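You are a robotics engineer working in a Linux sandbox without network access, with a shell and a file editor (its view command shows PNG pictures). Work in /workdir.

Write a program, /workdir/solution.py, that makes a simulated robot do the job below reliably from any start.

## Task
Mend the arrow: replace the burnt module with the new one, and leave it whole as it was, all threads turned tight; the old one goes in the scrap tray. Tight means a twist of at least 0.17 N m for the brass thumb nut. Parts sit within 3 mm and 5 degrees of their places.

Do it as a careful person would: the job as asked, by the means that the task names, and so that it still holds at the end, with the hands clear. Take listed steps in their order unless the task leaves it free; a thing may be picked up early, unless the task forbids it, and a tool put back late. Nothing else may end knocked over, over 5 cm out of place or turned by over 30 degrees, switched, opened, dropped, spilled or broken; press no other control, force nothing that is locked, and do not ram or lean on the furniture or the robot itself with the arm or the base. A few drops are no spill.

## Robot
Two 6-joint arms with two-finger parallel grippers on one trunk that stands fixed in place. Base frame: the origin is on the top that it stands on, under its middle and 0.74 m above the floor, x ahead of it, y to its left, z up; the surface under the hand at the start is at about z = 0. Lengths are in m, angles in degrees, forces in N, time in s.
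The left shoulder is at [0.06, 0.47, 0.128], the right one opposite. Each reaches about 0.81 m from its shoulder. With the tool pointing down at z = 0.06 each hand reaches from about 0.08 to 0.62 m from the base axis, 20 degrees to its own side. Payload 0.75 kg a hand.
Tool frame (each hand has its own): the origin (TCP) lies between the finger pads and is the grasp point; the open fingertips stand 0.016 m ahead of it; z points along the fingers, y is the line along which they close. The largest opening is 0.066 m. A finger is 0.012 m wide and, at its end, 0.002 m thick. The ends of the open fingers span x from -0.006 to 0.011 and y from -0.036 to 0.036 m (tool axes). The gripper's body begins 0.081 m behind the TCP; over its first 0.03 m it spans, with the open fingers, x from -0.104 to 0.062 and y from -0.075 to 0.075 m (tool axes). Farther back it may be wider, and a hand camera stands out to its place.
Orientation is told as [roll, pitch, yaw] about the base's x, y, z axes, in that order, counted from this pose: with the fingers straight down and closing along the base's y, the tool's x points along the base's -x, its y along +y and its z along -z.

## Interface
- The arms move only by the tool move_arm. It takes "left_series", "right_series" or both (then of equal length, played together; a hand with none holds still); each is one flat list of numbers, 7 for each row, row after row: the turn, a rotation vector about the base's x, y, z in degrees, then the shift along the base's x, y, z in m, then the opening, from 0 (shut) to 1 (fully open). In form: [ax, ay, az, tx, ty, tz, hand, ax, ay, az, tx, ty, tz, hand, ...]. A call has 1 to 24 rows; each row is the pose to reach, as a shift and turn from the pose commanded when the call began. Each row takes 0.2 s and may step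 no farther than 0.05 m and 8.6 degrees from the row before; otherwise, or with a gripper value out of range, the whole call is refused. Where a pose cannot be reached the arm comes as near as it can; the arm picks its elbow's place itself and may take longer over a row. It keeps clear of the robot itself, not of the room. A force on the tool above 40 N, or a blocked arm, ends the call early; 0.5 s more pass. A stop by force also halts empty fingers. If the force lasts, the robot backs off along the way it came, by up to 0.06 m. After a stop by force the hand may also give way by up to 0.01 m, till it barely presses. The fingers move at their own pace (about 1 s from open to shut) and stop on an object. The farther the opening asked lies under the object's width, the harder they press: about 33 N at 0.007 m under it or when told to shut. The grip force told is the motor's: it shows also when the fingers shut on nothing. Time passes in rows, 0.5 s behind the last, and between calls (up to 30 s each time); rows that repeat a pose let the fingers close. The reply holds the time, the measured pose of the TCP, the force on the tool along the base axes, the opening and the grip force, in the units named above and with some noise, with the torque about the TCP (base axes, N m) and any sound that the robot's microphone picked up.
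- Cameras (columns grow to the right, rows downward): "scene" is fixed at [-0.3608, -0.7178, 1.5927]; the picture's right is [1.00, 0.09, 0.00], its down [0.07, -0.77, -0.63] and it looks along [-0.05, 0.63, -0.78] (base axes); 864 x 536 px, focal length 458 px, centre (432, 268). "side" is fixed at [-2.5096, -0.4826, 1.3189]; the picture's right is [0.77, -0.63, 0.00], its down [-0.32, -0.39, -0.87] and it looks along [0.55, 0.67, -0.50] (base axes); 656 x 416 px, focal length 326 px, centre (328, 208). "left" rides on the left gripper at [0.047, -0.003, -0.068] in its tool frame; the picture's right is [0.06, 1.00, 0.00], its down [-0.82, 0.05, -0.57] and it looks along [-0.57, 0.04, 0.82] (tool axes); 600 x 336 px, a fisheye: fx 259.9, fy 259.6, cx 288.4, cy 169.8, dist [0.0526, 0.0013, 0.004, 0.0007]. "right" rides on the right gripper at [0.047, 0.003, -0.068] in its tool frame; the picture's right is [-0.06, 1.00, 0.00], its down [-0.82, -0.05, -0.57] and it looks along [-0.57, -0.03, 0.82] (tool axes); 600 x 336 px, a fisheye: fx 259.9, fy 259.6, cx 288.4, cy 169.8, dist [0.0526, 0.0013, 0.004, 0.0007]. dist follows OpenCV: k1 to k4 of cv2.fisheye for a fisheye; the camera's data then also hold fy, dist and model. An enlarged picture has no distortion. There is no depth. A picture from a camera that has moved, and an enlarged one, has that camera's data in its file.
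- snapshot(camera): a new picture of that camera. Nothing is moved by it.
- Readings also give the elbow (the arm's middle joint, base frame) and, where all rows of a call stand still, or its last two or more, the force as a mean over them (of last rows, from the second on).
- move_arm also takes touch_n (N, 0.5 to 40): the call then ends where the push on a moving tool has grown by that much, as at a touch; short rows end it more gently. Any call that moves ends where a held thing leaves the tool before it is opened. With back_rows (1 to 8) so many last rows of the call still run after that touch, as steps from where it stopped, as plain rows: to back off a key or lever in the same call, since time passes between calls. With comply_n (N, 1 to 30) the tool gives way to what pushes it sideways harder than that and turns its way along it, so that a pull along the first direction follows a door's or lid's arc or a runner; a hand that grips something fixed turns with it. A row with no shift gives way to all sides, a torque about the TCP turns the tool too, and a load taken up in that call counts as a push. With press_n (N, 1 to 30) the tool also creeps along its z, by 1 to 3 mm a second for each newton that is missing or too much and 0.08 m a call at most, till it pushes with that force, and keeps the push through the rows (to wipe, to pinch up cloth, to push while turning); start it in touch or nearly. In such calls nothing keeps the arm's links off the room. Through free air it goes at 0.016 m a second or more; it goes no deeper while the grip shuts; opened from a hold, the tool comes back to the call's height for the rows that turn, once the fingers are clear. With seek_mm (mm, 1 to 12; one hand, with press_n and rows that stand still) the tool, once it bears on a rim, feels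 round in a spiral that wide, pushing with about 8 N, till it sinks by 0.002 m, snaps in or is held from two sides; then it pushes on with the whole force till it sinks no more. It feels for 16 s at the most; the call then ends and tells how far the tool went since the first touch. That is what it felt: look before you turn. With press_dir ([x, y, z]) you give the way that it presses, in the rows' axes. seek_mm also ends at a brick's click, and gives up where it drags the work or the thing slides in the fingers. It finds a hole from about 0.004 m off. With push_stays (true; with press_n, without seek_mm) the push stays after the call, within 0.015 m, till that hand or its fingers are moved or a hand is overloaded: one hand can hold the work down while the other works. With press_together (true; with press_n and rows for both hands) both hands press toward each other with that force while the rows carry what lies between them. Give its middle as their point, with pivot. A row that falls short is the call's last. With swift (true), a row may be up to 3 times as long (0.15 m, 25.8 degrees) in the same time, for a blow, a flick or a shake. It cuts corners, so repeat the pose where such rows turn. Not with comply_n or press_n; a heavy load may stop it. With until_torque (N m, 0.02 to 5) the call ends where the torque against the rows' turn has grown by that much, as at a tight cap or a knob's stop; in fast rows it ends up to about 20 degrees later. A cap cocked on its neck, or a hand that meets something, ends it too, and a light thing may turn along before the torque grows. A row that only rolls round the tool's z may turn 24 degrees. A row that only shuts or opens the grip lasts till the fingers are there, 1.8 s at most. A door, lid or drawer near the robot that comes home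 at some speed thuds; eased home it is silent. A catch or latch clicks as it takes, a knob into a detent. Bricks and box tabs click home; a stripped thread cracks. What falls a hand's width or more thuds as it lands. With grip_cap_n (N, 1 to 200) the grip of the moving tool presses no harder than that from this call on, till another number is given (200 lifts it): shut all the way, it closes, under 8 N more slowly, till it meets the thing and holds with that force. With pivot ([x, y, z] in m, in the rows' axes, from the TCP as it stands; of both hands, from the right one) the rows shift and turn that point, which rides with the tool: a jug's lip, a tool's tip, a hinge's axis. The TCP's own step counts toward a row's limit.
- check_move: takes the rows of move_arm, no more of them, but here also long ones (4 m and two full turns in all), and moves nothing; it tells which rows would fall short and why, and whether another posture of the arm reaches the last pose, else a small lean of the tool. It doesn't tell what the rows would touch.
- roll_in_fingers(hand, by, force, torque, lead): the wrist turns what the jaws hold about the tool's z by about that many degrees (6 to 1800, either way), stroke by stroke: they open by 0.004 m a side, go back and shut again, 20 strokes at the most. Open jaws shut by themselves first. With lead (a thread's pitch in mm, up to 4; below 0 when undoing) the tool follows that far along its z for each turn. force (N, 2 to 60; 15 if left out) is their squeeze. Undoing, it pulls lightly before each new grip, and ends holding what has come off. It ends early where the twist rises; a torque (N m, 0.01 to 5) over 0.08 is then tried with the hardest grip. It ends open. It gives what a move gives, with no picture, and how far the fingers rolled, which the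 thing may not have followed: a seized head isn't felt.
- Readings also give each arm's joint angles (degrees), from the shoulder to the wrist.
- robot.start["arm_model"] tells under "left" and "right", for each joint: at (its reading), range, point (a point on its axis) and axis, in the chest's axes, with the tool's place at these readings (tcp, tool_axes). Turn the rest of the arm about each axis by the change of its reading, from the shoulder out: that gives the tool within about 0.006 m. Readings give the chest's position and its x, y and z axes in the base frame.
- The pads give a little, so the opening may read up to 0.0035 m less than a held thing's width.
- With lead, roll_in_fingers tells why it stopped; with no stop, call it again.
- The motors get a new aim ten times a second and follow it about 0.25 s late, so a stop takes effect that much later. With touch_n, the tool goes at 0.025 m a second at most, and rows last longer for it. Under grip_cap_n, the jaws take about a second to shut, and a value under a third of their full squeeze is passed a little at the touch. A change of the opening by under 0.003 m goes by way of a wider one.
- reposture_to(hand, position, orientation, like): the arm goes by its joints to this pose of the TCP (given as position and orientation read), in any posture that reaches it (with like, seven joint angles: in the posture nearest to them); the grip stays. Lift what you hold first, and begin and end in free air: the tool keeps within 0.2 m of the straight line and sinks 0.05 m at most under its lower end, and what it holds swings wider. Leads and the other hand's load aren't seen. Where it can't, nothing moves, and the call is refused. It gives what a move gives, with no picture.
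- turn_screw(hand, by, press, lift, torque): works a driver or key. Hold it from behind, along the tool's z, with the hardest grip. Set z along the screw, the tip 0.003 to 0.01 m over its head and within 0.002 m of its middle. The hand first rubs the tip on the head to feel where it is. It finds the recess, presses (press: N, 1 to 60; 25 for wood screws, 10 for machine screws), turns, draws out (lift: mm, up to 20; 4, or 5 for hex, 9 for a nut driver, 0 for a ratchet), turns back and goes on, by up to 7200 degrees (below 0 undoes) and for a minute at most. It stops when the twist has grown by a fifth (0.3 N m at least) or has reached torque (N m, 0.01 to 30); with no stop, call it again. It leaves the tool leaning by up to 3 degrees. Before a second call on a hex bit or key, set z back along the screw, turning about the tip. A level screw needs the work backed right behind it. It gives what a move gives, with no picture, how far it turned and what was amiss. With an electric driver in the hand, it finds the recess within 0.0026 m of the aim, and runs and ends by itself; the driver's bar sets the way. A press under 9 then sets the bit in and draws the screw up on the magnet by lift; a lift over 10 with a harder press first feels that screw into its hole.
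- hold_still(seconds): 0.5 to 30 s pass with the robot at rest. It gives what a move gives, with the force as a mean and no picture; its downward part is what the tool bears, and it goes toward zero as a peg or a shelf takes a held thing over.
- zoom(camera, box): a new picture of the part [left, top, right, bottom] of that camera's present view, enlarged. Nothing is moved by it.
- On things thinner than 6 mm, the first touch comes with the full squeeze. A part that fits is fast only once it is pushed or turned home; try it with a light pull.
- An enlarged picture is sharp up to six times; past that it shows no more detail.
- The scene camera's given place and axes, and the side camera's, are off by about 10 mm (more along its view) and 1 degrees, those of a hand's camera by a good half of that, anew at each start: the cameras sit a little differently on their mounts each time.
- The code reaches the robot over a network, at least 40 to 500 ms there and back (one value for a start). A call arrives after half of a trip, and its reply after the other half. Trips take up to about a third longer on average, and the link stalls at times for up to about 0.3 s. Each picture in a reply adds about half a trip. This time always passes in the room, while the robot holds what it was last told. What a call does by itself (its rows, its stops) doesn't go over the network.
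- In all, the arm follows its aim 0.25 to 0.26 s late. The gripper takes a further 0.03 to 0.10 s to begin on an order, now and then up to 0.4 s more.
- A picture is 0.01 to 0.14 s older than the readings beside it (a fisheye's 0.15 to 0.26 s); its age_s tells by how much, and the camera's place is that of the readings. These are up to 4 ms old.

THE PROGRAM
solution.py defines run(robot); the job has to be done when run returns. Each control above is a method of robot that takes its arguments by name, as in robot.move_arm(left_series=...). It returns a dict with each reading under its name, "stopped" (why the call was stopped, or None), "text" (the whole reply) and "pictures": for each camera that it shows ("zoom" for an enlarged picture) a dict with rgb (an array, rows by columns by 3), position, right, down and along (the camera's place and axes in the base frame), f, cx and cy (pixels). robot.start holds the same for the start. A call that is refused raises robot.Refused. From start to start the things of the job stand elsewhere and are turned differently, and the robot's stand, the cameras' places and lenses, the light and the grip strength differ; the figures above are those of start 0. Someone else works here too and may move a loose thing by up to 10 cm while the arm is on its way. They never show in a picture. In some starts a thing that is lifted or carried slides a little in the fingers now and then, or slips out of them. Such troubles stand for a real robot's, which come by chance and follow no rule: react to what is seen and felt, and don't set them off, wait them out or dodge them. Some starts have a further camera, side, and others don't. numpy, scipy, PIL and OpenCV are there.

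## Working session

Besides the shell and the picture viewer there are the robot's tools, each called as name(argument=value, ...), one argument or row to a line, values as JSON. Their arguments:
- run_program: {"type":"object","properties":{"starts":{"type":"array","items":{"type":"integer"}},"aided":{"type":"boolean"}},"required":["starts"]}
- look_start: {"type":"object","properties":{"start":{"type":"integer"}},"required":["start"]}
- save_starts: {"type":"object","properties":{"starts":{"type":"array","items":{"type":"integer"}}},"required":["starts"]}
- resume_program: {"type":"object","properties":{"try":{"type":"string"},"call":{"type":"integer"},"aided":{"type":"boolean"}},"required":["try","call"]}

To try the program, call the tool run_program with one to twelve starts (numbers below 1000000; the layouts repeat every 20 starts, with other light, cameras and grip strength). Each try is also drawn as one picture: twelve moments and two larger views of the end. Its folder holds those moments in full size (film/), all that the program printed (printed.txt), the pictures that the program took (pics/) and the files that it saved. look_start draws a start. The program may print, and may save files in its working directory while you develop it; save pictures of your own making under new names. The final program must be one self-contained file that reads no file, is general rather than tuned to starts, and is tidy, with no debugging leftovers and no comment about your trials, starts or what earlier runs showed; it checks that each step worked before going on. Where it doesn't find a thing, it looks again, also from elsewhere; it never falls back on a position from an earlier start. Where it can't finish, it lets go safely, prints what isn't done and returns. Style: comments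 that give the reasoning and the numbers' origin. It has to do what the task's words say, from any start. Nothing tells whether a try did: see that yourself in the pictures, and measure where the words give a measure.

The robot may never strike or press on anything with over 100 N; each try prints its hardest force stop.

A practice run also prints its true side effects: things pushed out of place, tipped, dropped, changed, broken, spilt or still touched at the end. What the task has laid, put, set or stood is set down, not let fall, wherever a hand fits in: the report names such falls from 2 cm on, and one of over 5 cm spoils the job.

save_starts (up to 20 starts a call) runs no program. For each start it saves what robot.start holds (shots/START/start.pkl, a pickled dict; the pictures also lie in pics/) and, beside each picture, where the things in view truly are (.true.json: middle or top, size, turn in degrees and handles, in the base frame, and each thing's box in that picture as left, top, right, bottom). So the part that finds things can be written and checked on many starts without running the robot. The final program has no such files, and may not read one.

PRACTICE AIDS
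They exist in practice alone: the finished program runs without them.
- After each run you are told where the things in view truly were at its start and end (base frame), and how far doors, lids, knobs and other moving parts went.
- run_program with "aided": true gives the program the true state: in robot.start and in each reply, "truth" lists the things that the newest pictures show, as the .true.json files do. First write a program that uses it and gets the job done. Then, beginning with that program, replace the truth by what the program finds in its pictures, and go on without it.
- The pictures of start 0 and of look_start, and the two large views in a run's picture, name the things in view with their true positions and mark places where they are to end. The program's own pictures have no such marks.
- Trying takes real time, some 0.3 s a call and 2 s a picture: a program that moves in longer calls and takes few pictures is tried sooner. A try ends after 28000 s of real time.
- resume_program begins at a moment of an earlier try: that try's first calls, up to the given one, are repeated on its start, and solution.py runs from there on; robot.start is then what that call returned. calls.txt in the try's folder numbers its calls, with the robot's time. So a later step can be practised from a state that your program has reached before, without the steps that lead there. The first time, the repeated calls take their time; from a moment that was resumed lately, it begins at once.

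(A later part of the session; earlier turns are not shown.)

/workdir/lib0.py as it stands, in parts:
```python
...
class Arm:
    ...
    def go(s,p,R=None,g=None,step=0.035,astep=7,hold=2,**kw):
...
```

View /workdir/pics/m.png

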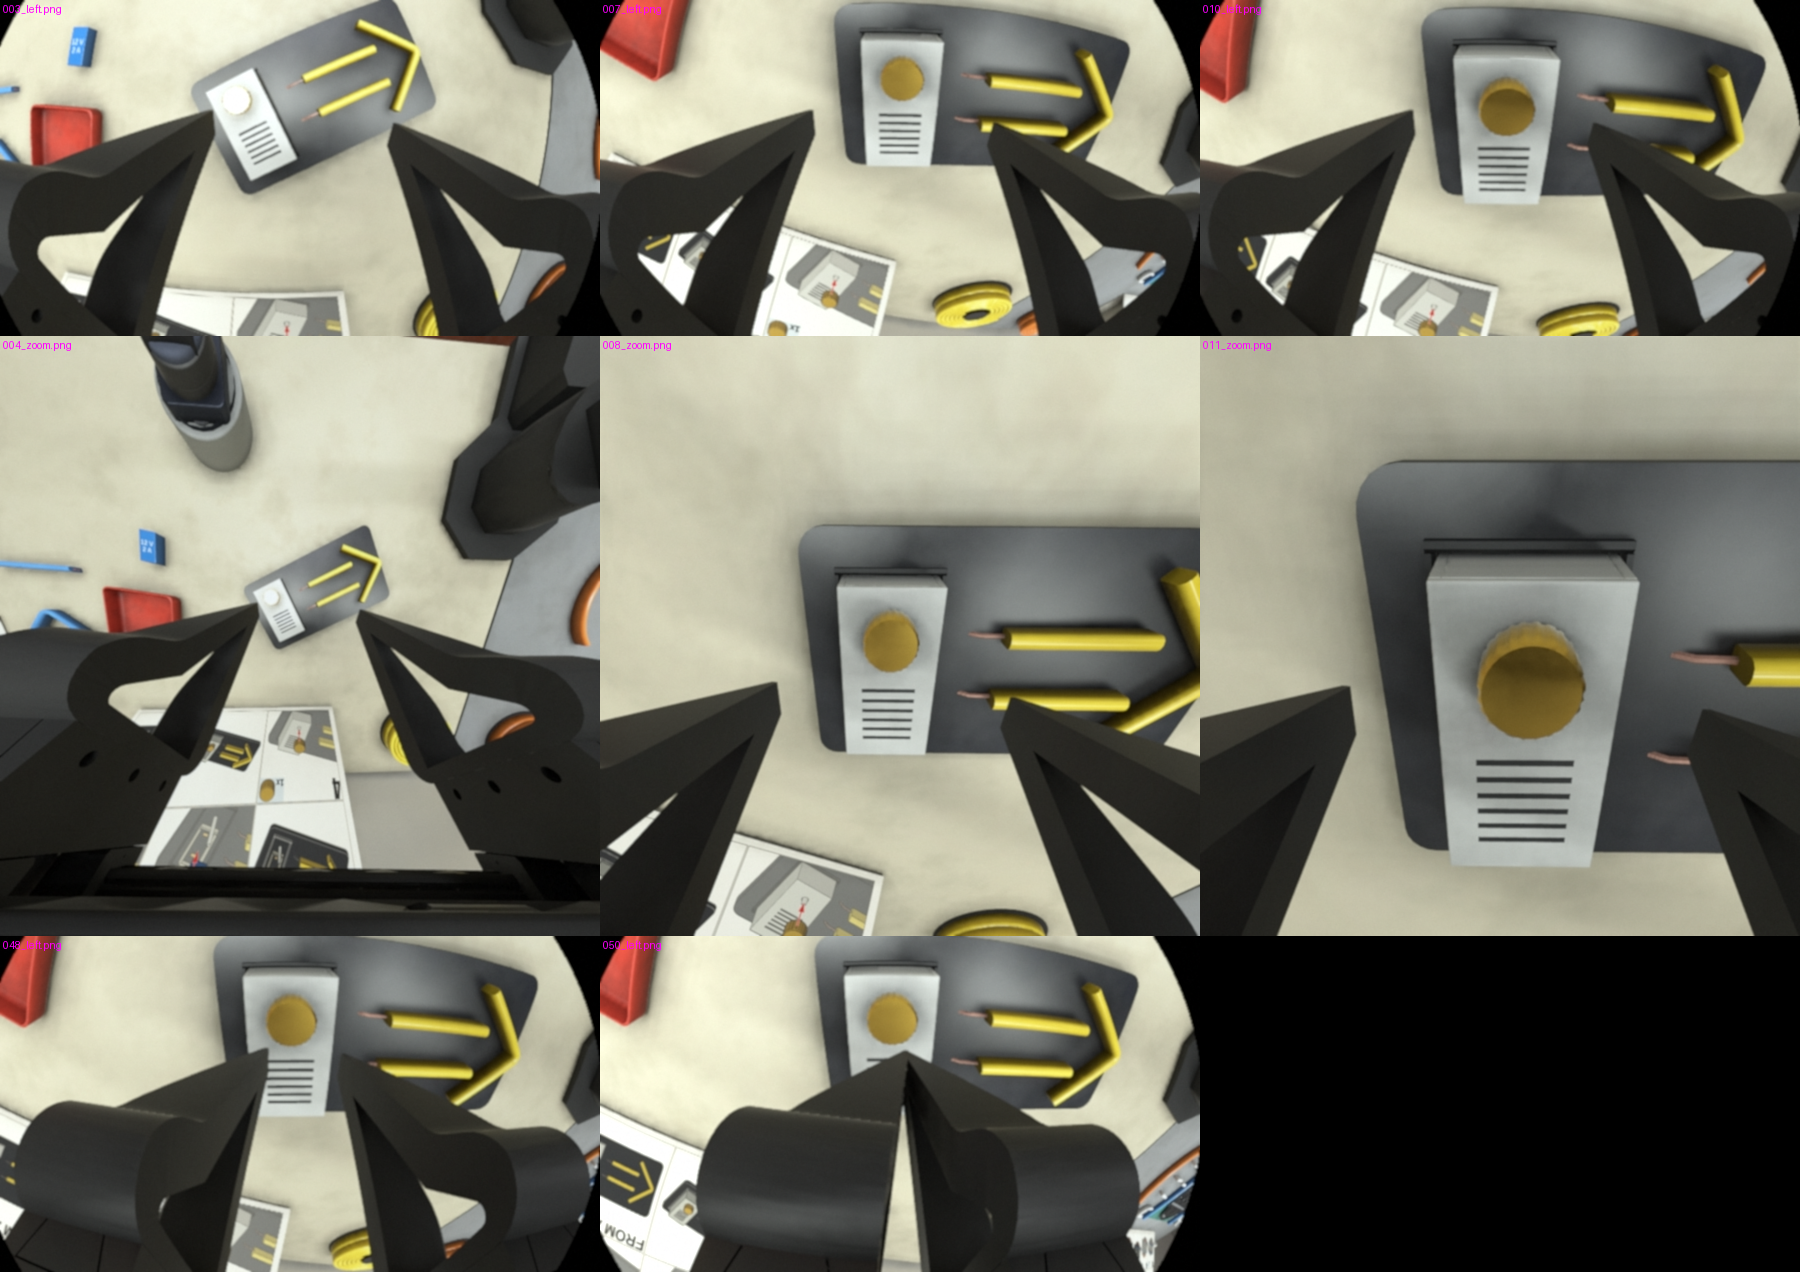

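```bash
cd /workdir; mkdir -p dev; cat > dev/v0.py <<'EOF'
import numpy as np, cv2, json, pickle
from scipy.spatial.transform import Rotation as Rot
from scipy.ndimage import map_coordinates
def T(R=np.eye(3),p=(0,0,0)):
    M=np.eye(4); M[:3,:3]=R; M[:3,3]=p; return M
def inv(M):
    return T(M[:3,:3].T,-M[:3,:3].T@M[:3,3])
def rz(d): return Rot.from_euler('z',d,degrees=True).as_matrix()
def app(M,P): return np.asarray(P)@M[:3,:3].T+M[:3,3]
def expo(x): return T(Rot.from_rotvec(x[3:]).as_matrix(),x[:3])
R0=np.diag([-1.,1,-1])
def rpy2R(o): return Rot.from_euler('xyz',o,degrees=True).as_matrix()@R0
def R2rpy(R): return Rot.from_matrix(R@R0).as_euler('xyz',degrees=True)
class Pic:
    def __init__(s,d):
        s.rgb=d['rgb']; s.f=d['f']; s.fy=d.get('fy',d['f']); s.cx=d['cx']; s.cy=d['cy']; s.k=d.get('dist')
        R=np.array([d['right'],d['down'],d['along']]).T
        u,_,v=np.linalg.svd(R); s.T=T(u@v,d['position'])
    def proj(s,P):
        P=np.asarray(P,float); x,y,z=P[...,0],P[...,1],P[...,2]
        if s.k is None: m=1/np.maximum(z,1e-6)
        else:
            r=np.hypot(x,y)+1e-12; t=np.arctan2(r,z); k=s.k
            m=t*(1+k[0]*t**2+k[1]*t**4+k[2]*t**6+k[3]*t**8)/r
        return np.stack([s.f*x*m+s.cx-.5,s.fy*y*m+s.cy-.5],-1)
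    def ray(s,uv):
        uv=np.asarray(uv,float); x=(uv[...,0]+.5-s.cx)/s.f; y=(uv[...,1]+.5-s.cy)/s.fy
        if s.k is None: d=np.stack([x,y,np.ones_like(x)],-1); return d/np.linalg.norm(d,axis=-1,keepdims=True)
        r=np.hypot(x,y)+1e-12; t=r.copy(); k=s.k
        for _ in range(12): t=r/(1+k[0]*t**2+k[1]*t**4+k[2]*t**6+k[3]*t**8)
        return np.stack([x/r*np.sin(t),y/r*np.sin(t),np.cos(t)],-1)
def load(path):
    d=json.load(open(path+'.json')); d['rgb']=cv2.imread(path+'.png')[...,::-1].copy(); return Pic(d)
def rectify(pic,Mco,z,x0,x1,y0,y1,res):
    xs=np.arange(x0,x1,res); ys=np.arange(y1,y0,-res); X,Y=np.meshgrid(xs,ys)
    uv=pic.proj(app(Mco,np.stack([X,Y,np.full_like(X,z)],-1))).astype(np.float32)
    return cv2.remap(pic.rgb,uv[...,0],uv[...,1],cv2.INTER_CUBIC)
def draw(pic,Mco,segs,sc=2,img=None,col=(255,0,255)):
    if img is None: img=cv2.resize(pic.rgb,None,fx=sc,fy=sc,interpolation=cv2.INTER_CUBIC)
    for a,b in segs:
        P=np.linspace(a,b,20); uv=(pic.proj(app(Mco,P))+.5)*sc-.5
        cv2.polylines(img,[np.round(np.clip(uv,-5000,5000)*16).astype(np.int32)],False,col,1,cv2.LINE_AA,4)
    return img
def save(n,img): cv2.imwrite('/workdir/pics/'+n+'.png',img[...,::-1])
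def rect(cx,cy,hx,hy,z,cut=0):
    return [((cx-hx+cut,cy-hy,z),(cx+hx-cut,cy-hy,z)),((cx+hx,cy-hy+cut,z),(cx+hx,cy+hy-cut,z)),((cx+hx-cut,cy+hy,z),(cx-hx+cut,cy+hy,z)),((cx-hx,cy+hy-cut,z),(cx-hx,cy-hy+cut,z))]
EOF
cat > dev/t1.py <<'EOF'
from v0 import *
B=T(rz(-63),[.227,.157,0])
segs=rect(0,0,.12,.066,.012)+rect(.075,0,.024,.046,.04)
ims=[]
for n in ['003_left','007_left','008_zoom','011_zoom']:
    p=load('/workdir/runs/003_start16/pics/'+n)
    im=draw(p,inv(p.T)@B,segs,sc=1.5); ims.append(im)
save('m',np.vstack([np.hstack(ims[:2]),np.hstack(ims[2:])]))
EOF
cd dev; python3 t1.py
```

```text
(no output)
```

View /workdir/pics/m.png

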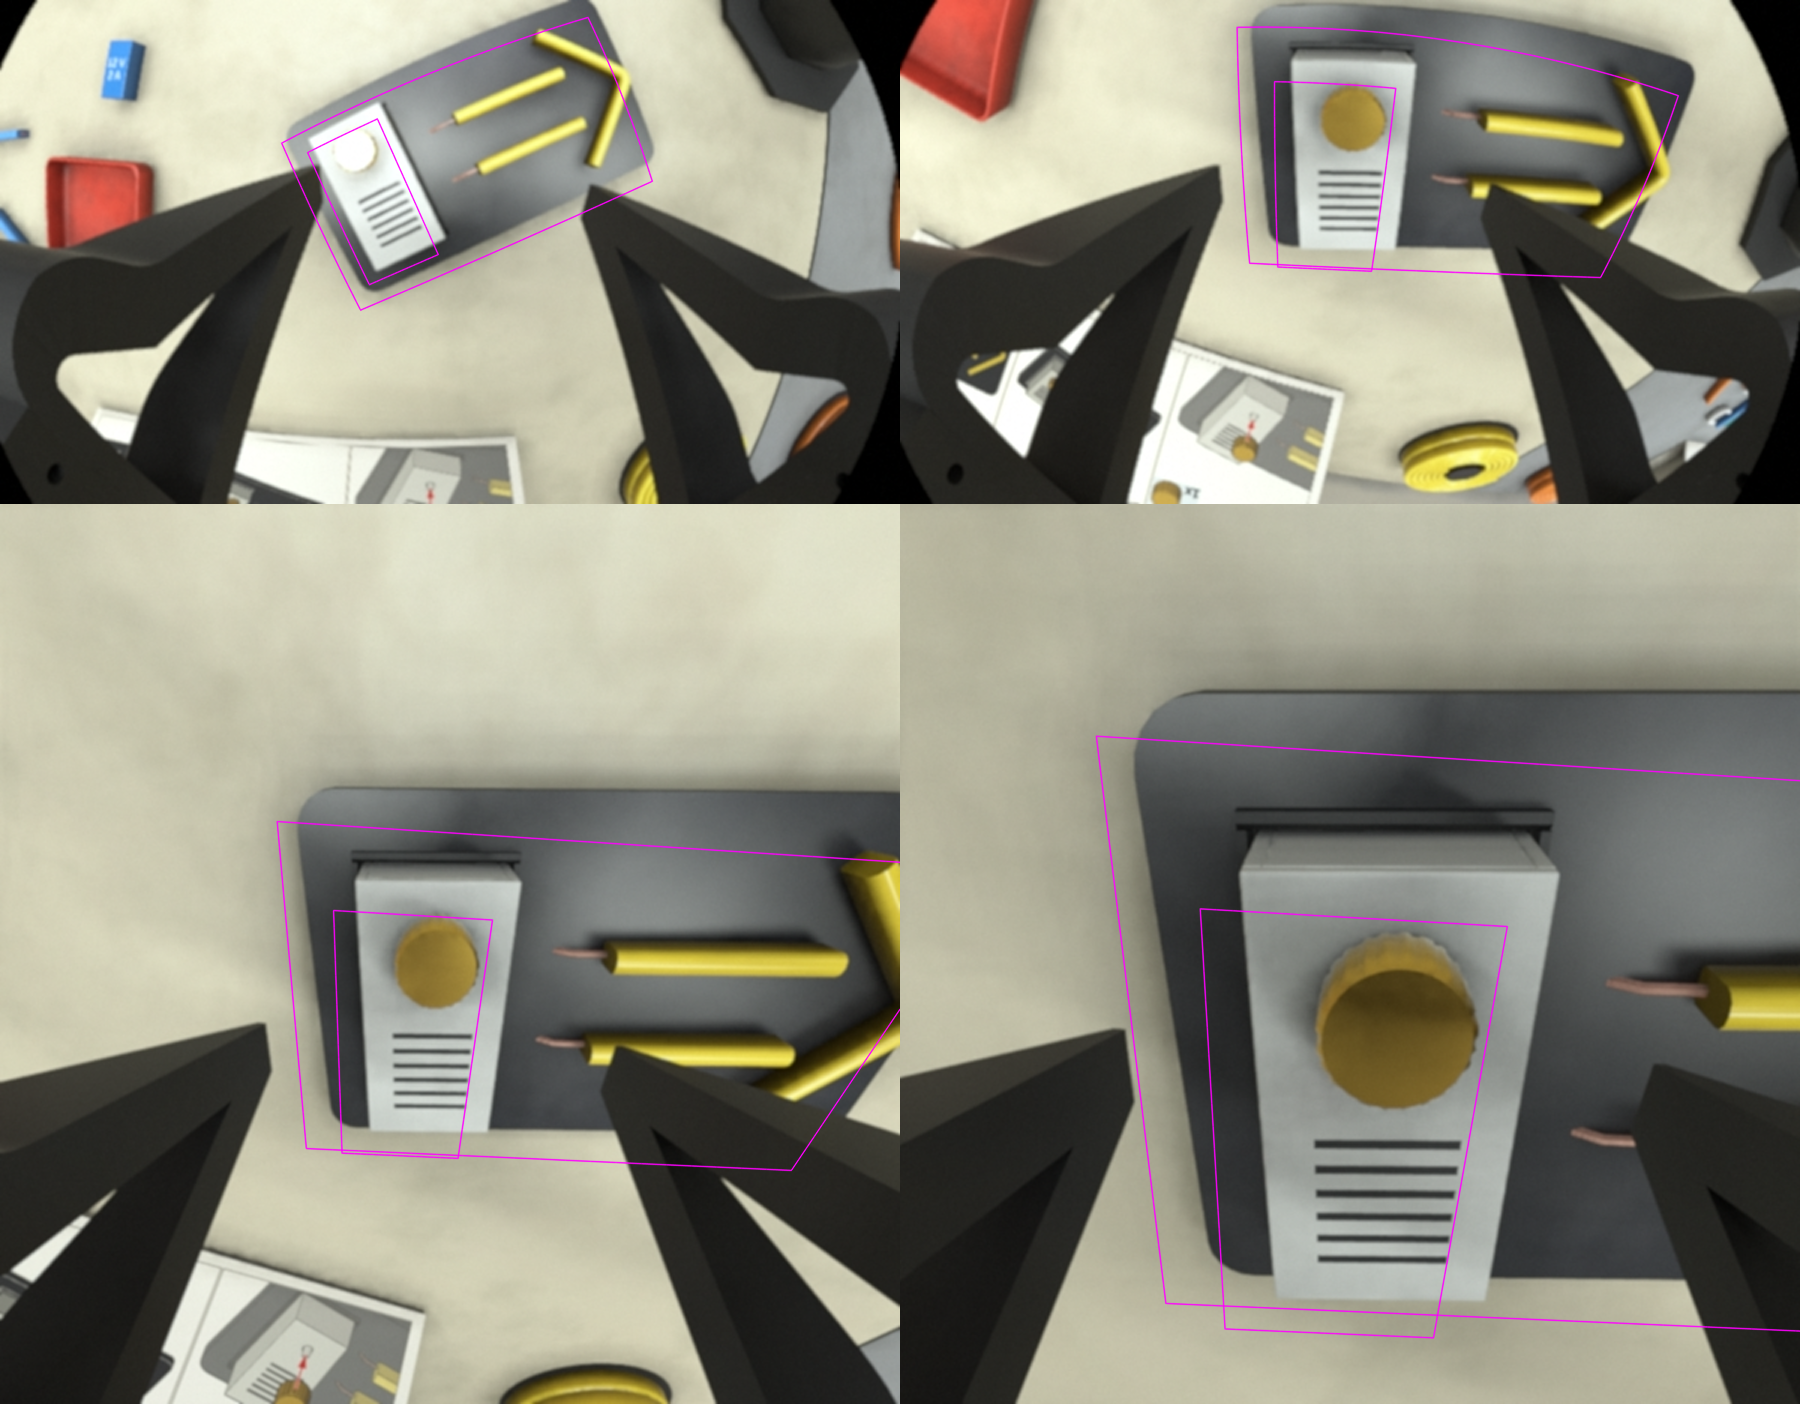

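```bash
cd /workdir/dev; cat > v1.py <<'EOF'
from v0 import *
def chans(pic):
    if not hasattr(pic,'ch'):
        c=pic.rgb.astype(np.float32); r,g,b=c[...,0],c[...,1],c[...,2]
        L=(r+g+b)/3
        pic.ch=np.stack([L,(r+g)/2-b,b-r,r-g])
    return pic.ch
def line(a,b,out,ch,sg,step=0.003):
    a=np.array(a,float);b=np.array(b,float); n=max(2,int(np.linalg.norm(b-a)/step)+1)
    t=(b-a)/np.linalg.norm(b-a)
    return np.hstack([np.linspace(a,b,n),np.tile(np.r_[t,out,ch,sg],(n,1))])
def prism(C,a,b,sec,ch,sg,step=0.003):
    a=np.array(a,float);b=np.array(b,float);sec=np.array(sec,float)
    t=(b-a)/np.linalg.norm(b-a); v=a+sec.mean(0)-C; v-=t*(v@t); v/=np.linalg.norm(v); w=np.cross(t,v)
    q=a+sec-C; ang=np.arctan2(q@w,q@v); o=[]
    for i,s in ((ang.argmax(),1),(ang.argmin(),-1)):
        d=q[i]-t*(q[i]@t); d/=np.linalg.norm(d)
        o.append(line(a+sec[i],b+sec[i],s*np.cross(t,d),ch,sg,step))
    return np.vstack(o)
def boxsil(C,c,h,ch,sg,cut=0.002,step=0.003,axes=(0,1)):
    o=[];c=np.array(c,float);E=np.diag(h)
    for i in axes:
        j,k=(i+1)%3,(i+2)%3; e=E[i]*(1-cut/h[i])
        o.append(prism(C,c-e,c+e,[E[j]+E[k],E[j]-E[k],-E[j]-E[k],-E[j]+E[k]],ch,sg,step))
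    return np.vstack(o)
def hidden(C,P,c,h):
    d=P-C; d=np.where(abs(d)<1e-9,1e-9,d); t0=(np.array(c)-h-C)/d; t1=(np.array(c)+h-C)/d
    a=np.minimum(t0,t1).max(1); b=np.maximum(t0,t1).min(1)
    return (a<b)&(a<0.98)&(b>0)
def measure(pic,M,F,rng,mask=None):
    P=app(M,F[:,:3]); uv=pic.proj(P)
    t=pic.proj(P+1e-4*F[:,3:6]@M[:3,:3].T)-uv; t/=np.linalg.norm(t,axis=1,keepdims=True)+1e-12
    n=np.stack([-t[:,1],t[:,0]],1); o=pic.proj(P+1e-4*F[:,6:9]@M[:3,:3].T)-uv
    n*=np.where((n*o).sum(1)<0,-1,1)[:,None]
    H,W=pic.rgb.shape[:2]
    ok=(uv[:,0]>3)&(uv[:,0]<W-4)&(uv[:,1]>3)&(uv[:,1]<H-4)&(P[:,2]>0.01)
    if mask is not None:
        ij=np.clip(uv.round().astype(int),0,[W-1,H-1]); ok&=~mask[ij[:,1],ij[:,0]]
    k=int(np.ceil(rng))+2; offs=np.arange(-k,k+1.0)
    S=uv[:,None,None]+n[:,None,None]*offs[None,:,None,None]+t[:,None,None]*np.array([-1.5,0,1.5])[None,None,:,None]
    ci=np.broadcast_to(F[:,9][:,None,None],S.shape[:3])
    prof=map_coordinates(chans(pic),[ci,S[...,1],S[...,0]],order=1,mode='nearest').mean(2)
    g=(prof[:,2:]-prof[:,:-2])/2
    g=np.where(F[:,10:11]==0,abs(g),g*F[:,10:11]); offs=offs[1:-1]
    peak=(g[:,1:-1]>=g[:,2:])&(g[:,1:-1]>g[:,:-2])
    sc=np.where(peak,np.sqrt(np.maximum(g[:,1:-1],0))*np.exp(-.5*(offs[1:-1]/rng)**2),0)
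    i=sc.argmax(1)+1; r=np.arange(len(F)); a,b,c=g[r,i-1],g[r,i],g[r,i+1]
    d=offs[i]+np.clip(.5*(a-c)/np.minimum(a-2*b+c,-1e-6),-.5,.5)
    w=np.clip((b-2)/6,0,1)*(sc.max(1)>0)
    return uv+n*d[:,None],n,w*ok,ok
def fit(pic,M,model,rngs,sig=(0.02,0.1),mask=None):
    M0=M.copy(); x=np.zeros(6); Wp=1/np.r_[[sig[0]]*3,[sig[1]]*3]
    for rng in rngs:
        F=model(inv(M)[:3,3]); q,n,w,ok=measure(pic,M,F,rng,mask)
        res=lambda x:((pic.proj(app(M0@expo(x),F[:,:3]))-q)*n).sum(1)
        for it in range(5):
            r=res(x); J=np.stack([(res(x+1e-6*e)-r)/1e-6 for e in np.eye(6)],1)
            s=max(0.5,rng/(1.5+it)); ww=w/(1+(r/s)**2)**2/s**2*0.2
            x=x-np.linalg.solve(J.T@(J*ww[:,None])+np.diag(Wp**2),J.T@(ww*r)+Wp**2*x)
        M=M0@expo(x)
    r=res(x); return M,dict(F=F,q=q,n=n,w=w,ok=ok,r=r,inl=((abs(r)<1)&(w>.3)).sum()/max(1,ok.sum()))
def show(pic,M,info,sc=1.5):
    img=cv2.resize(pic.rgb,None,fx=sc,fy=sc,interpolation=cv2.INTER_CUBIC)
    uv=(pic.proj(app(M,info['F'][:,:3]))+.5)*sc-.5
    for p,ok,r,w in zip(uv,info['ok'],info['r'],info['w']):
        if ok: cv2.circle(img,tuple(np.round(p*16).astype(int)),20,(0,255,0) if abs(r)<1 and w>.3 else (255,0,255),-1,cv2.LINE_AA,4)
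    return img
EOF
cat > t2.py <<'EOF'
from v1 import *
B=T(rz(-63),[.227,.157,0])
def model(C):
    F=boxsil(C,(0,0,.006),(.12,.066,.006),0,1,cut=.012)
    F=F[~hidden(C,F[:,:3],(.075,0,.026),np.array((.026,.048,.015)))]
    return np.vstack([F,boxsil(C,(.075,0,.026),(.024,.046,.014),0,-1,step=.002)])
ims=[];rs=[]
for n in ['003_left','007_left','010_left','008_zoom','011_zoom']:
    p=load('/workdir/runs/003_start16/pics/'+n); M0=inv(p.T)@B
    k=p.f/260
    M,info=fit(p,M0,model,[k*x for x in (25,18,12,8,5,3,2)]+[2])
    C=B@inv(M)
    print(n,info['inl'],np.std(info['r'][abs(info['r'])<1.5]),(C[:3,3]-p.T[:3,3]).round(4),Rot.from_matrix(C[:3,:3]@p.T[:3,:3].T).as_rotvec(degrees=True).round(2))
    ims.append(show(p,M,info))
    rs.append(rectify(p,M,.024,-.125,.125,-.07,.07,.00025))
save('m',np.vstack([np.hstack(ims[:2]),np.hstack(ims[3:])]))
save('m2',np.vstack(rs[:2]+rs[3:4]))
EOF
python3 t2.py
```

```text
003_left 0.9257142857142857 0.27633035536261125 [ 0.0002 -0.0045 -0.0038] [ 0.54 -2.41 -1.9 ]
007_left 0.88125 0.3668235938105309 [ 0.0017 -0.0037 -0.0023] [ 1.12 -3.23 -2.8 ]
010_left 0.8592814371257484 0.391564559911951 [ 0.0018 -0.0035 -0.0023] [ 1.08 -3.09 -3.01]
008_zoom 0.8929765886287625 0.39967762079925556 [ 0.0012 -0.0039 -0.003 ] [ 1.19 -3.42 -2.78]
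011_zoom 0.8516949152542372 0.32187760529516296 [ 0.0022 -0.0033 -0.0021] [ 0.97 -2.9  -3.08]
```

View /workdir/pics/m.png

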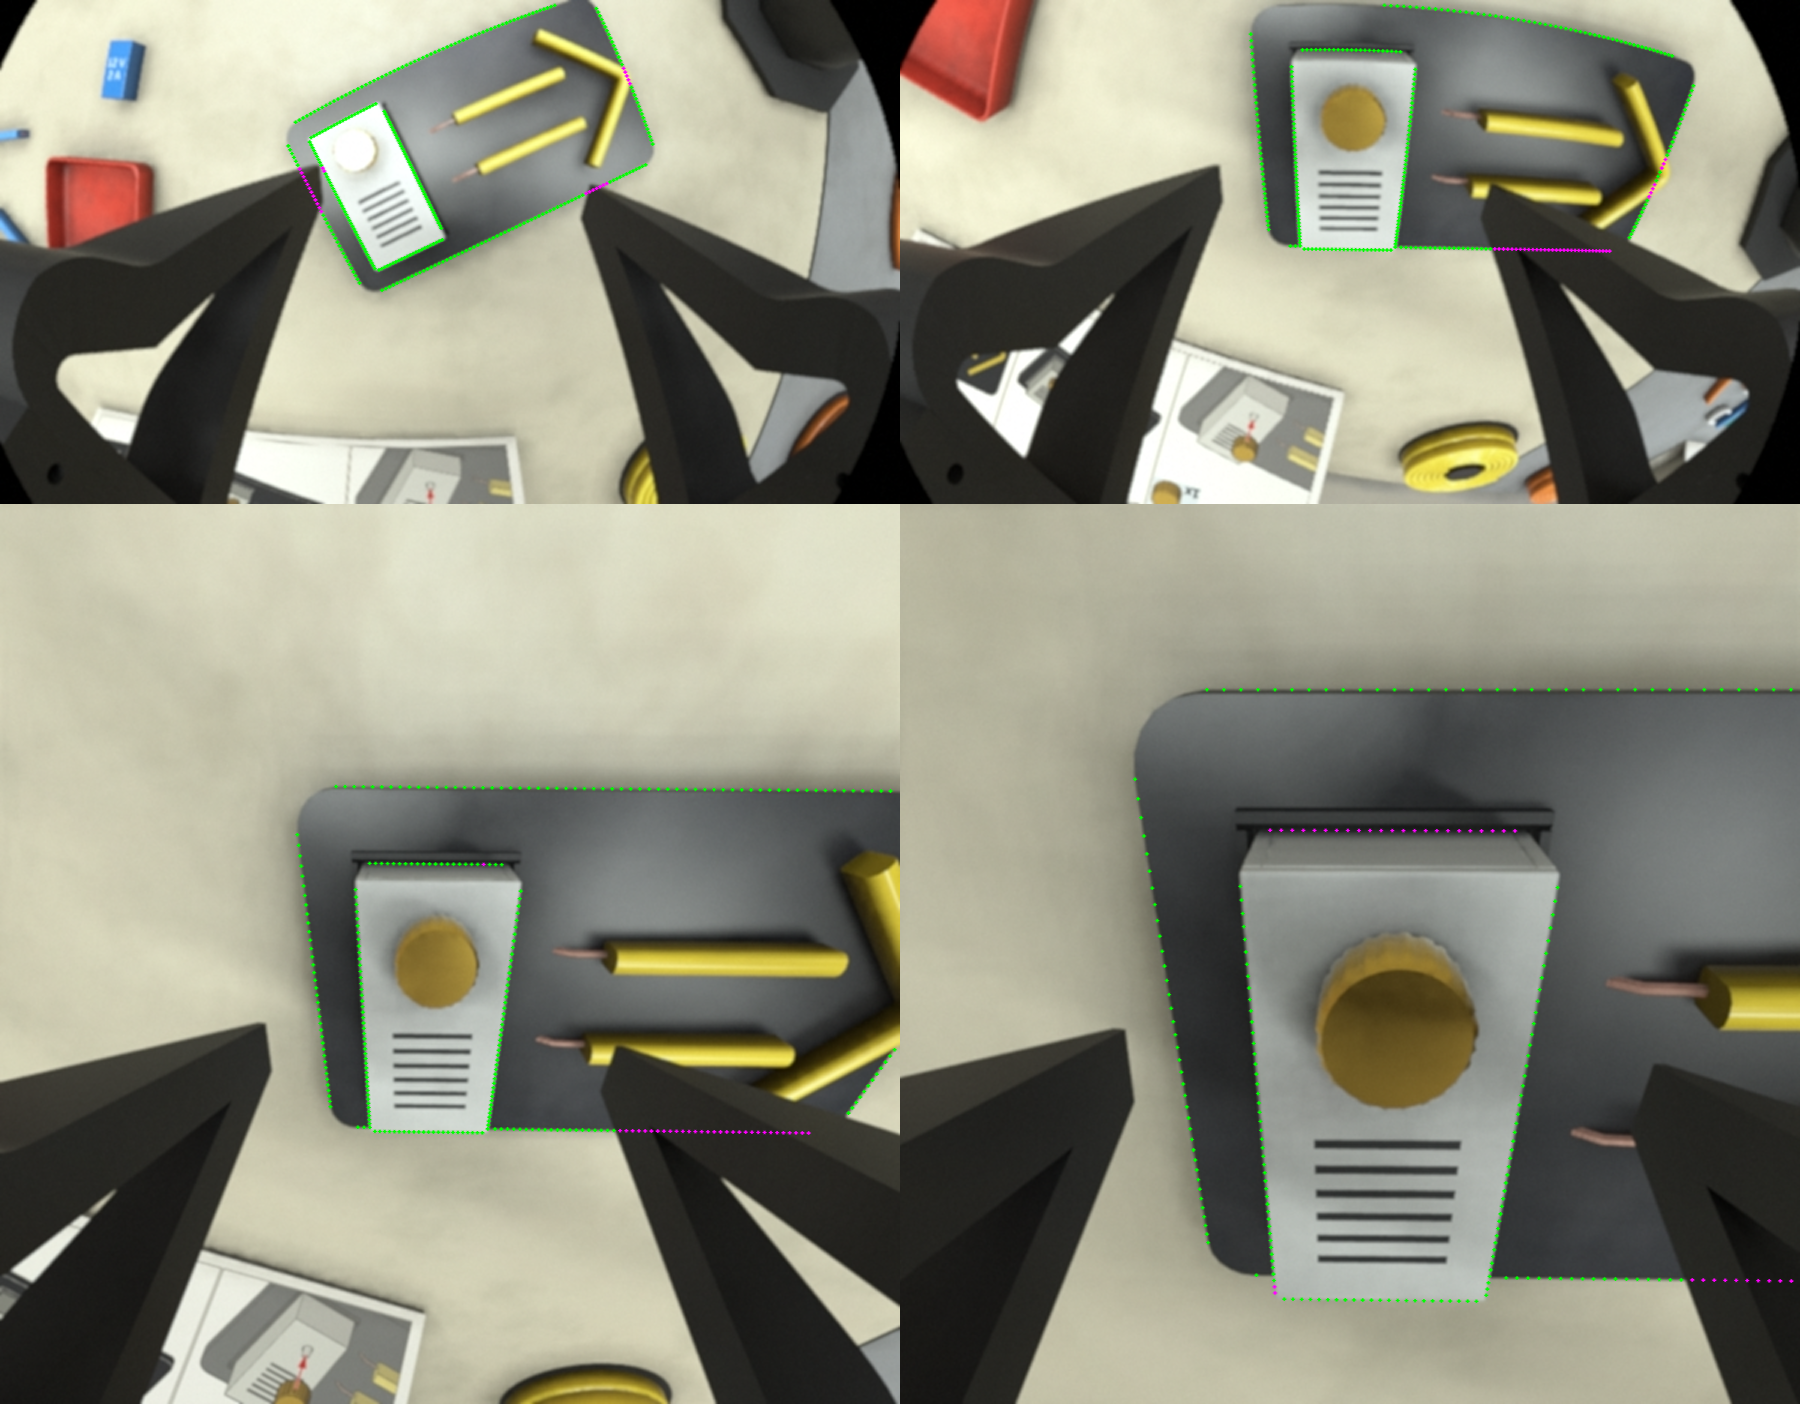

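View /workdir/pics/m2.png

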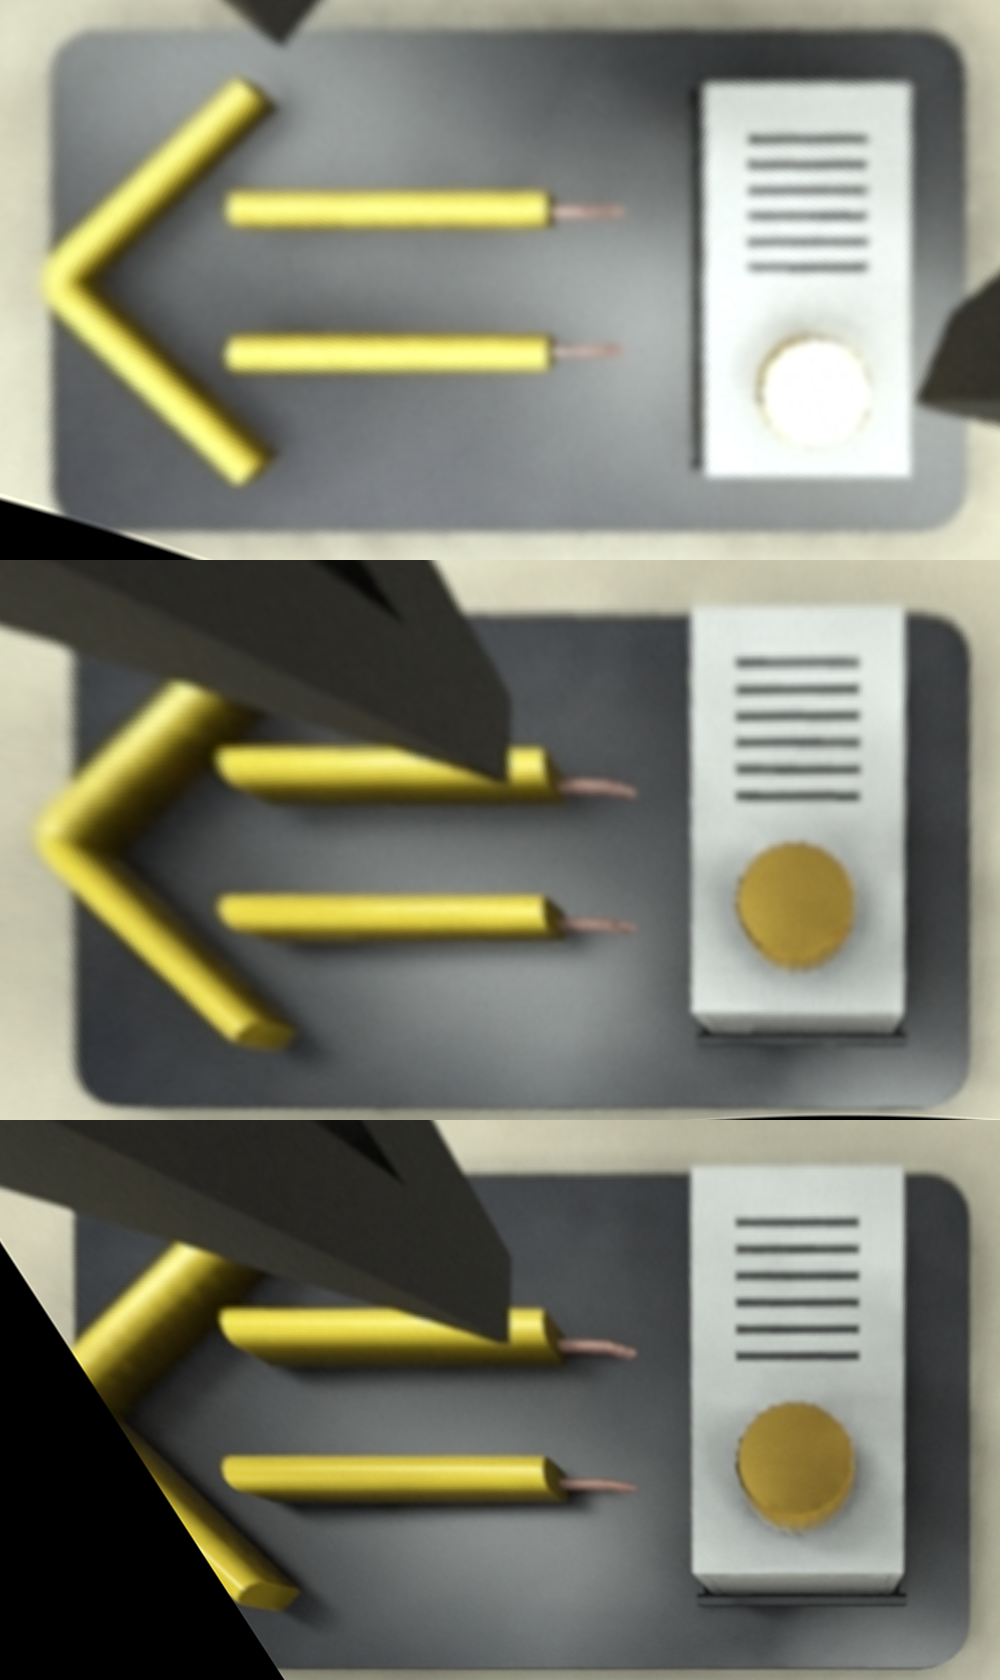

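```bash
cd /workdir; cat > dev/logger.py <<'EOF'
import pickle as _pk, time as _tm, cv2 as _cv
class Logged:
    def __init__(s,robot):
        s._r=robot; s.start=robot.start; s.Refused=robot.Refused; s.log=[('start',{},s._pack(robot.start))]
    def _pack(s,r):
        o={k:v for k,v in r.items() if k!='pictures'}
        o['pictures']={c:{k:(_cv.imencode('.png',v)[1] if k=='rgb' else v) for k,v in p.items()} for c,p in r.get('pictures',{}).items() if c not in('scene','side')}
        return o
    def __getattr__(s,n):
        f=getattr(s._r,n)
        def g(**kw):
            r=f(**kw); s.log.append((n,kw,s._pack(r))); return r
        return g
    def dump(s):
        _pk.dump(s.log,open('log.pkl','wb'))
_run=run
def run(robot):
    r=Logged(robot)
    try: _run(r)
    finally: r.dump()
EOF
cat lib0.py > solution.py; cat >> solution.py <<'EOF'
def run(robot):
    T={t['name']:t for t in robot.start['truth'] if 'centre' in t}
    A=Arm(robot,'right'); L=Arm(robot,'left')
    A.go([0.3,-0.27,0.22])
    yaw=T['grey hood']['yaw']+90
    hood=np.array(T['grey hood']['centre']); b=np.array(T['arrow sign board']['centre'])
    c=(hood+b)/2; c[2]=0.11
    L.go(c+[0,0,0.05],rpy2R([0,0,yaw]))
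    L.go(c)
    for a in (0,-45,-90,-45,0,45,90,0):
        L.go(c,rpy2R([0,0,yaw+a]),hold=4)
        robot.zoom(camera='left',box=[120,0,480,336])
    # friction sweeps
    p=hood+[0,0,0.07]; L.go(p)
    for d in ([.02,0,0],[-.02,0,0],[0,0,0],[0,.02,0],[0,-.02,0],[0,0,0],[0,0,.03],[0,0,0]):
        L.go(p+d,step=0.003,hold=0)
        robot.snapshot(camera='left')
    for o in ([5,0,0],[-5,0,0],[0,0,0],[0,5,0],[0,-5,0],[0,0,0]):
        L.go(p,rpy2R(np.array(o)+[0,0,yaw]),astep=1,hold=0)
        robot.snapshot(camera='left')
    L.go([0.36,0.33,0.15],rpy2R([0,0,0]))
    L.go([0.36,0.33,0.04],rpy2R([0,0,0]))
    for g in (1,0.7,0.37,0.0):
        L.go(L.p,g=g,hold=6)
        robot.snapshot(camera='left')
        robot.zoom(camera='left',box=[150,40,450,336])
    for g in (1,0.37):
        A.go(A.p,g=g,hold=6)
        robot.snapshot(camera='right')
EOF
cat dev/logger.py >> solution.py
```

```text
(no output)
```

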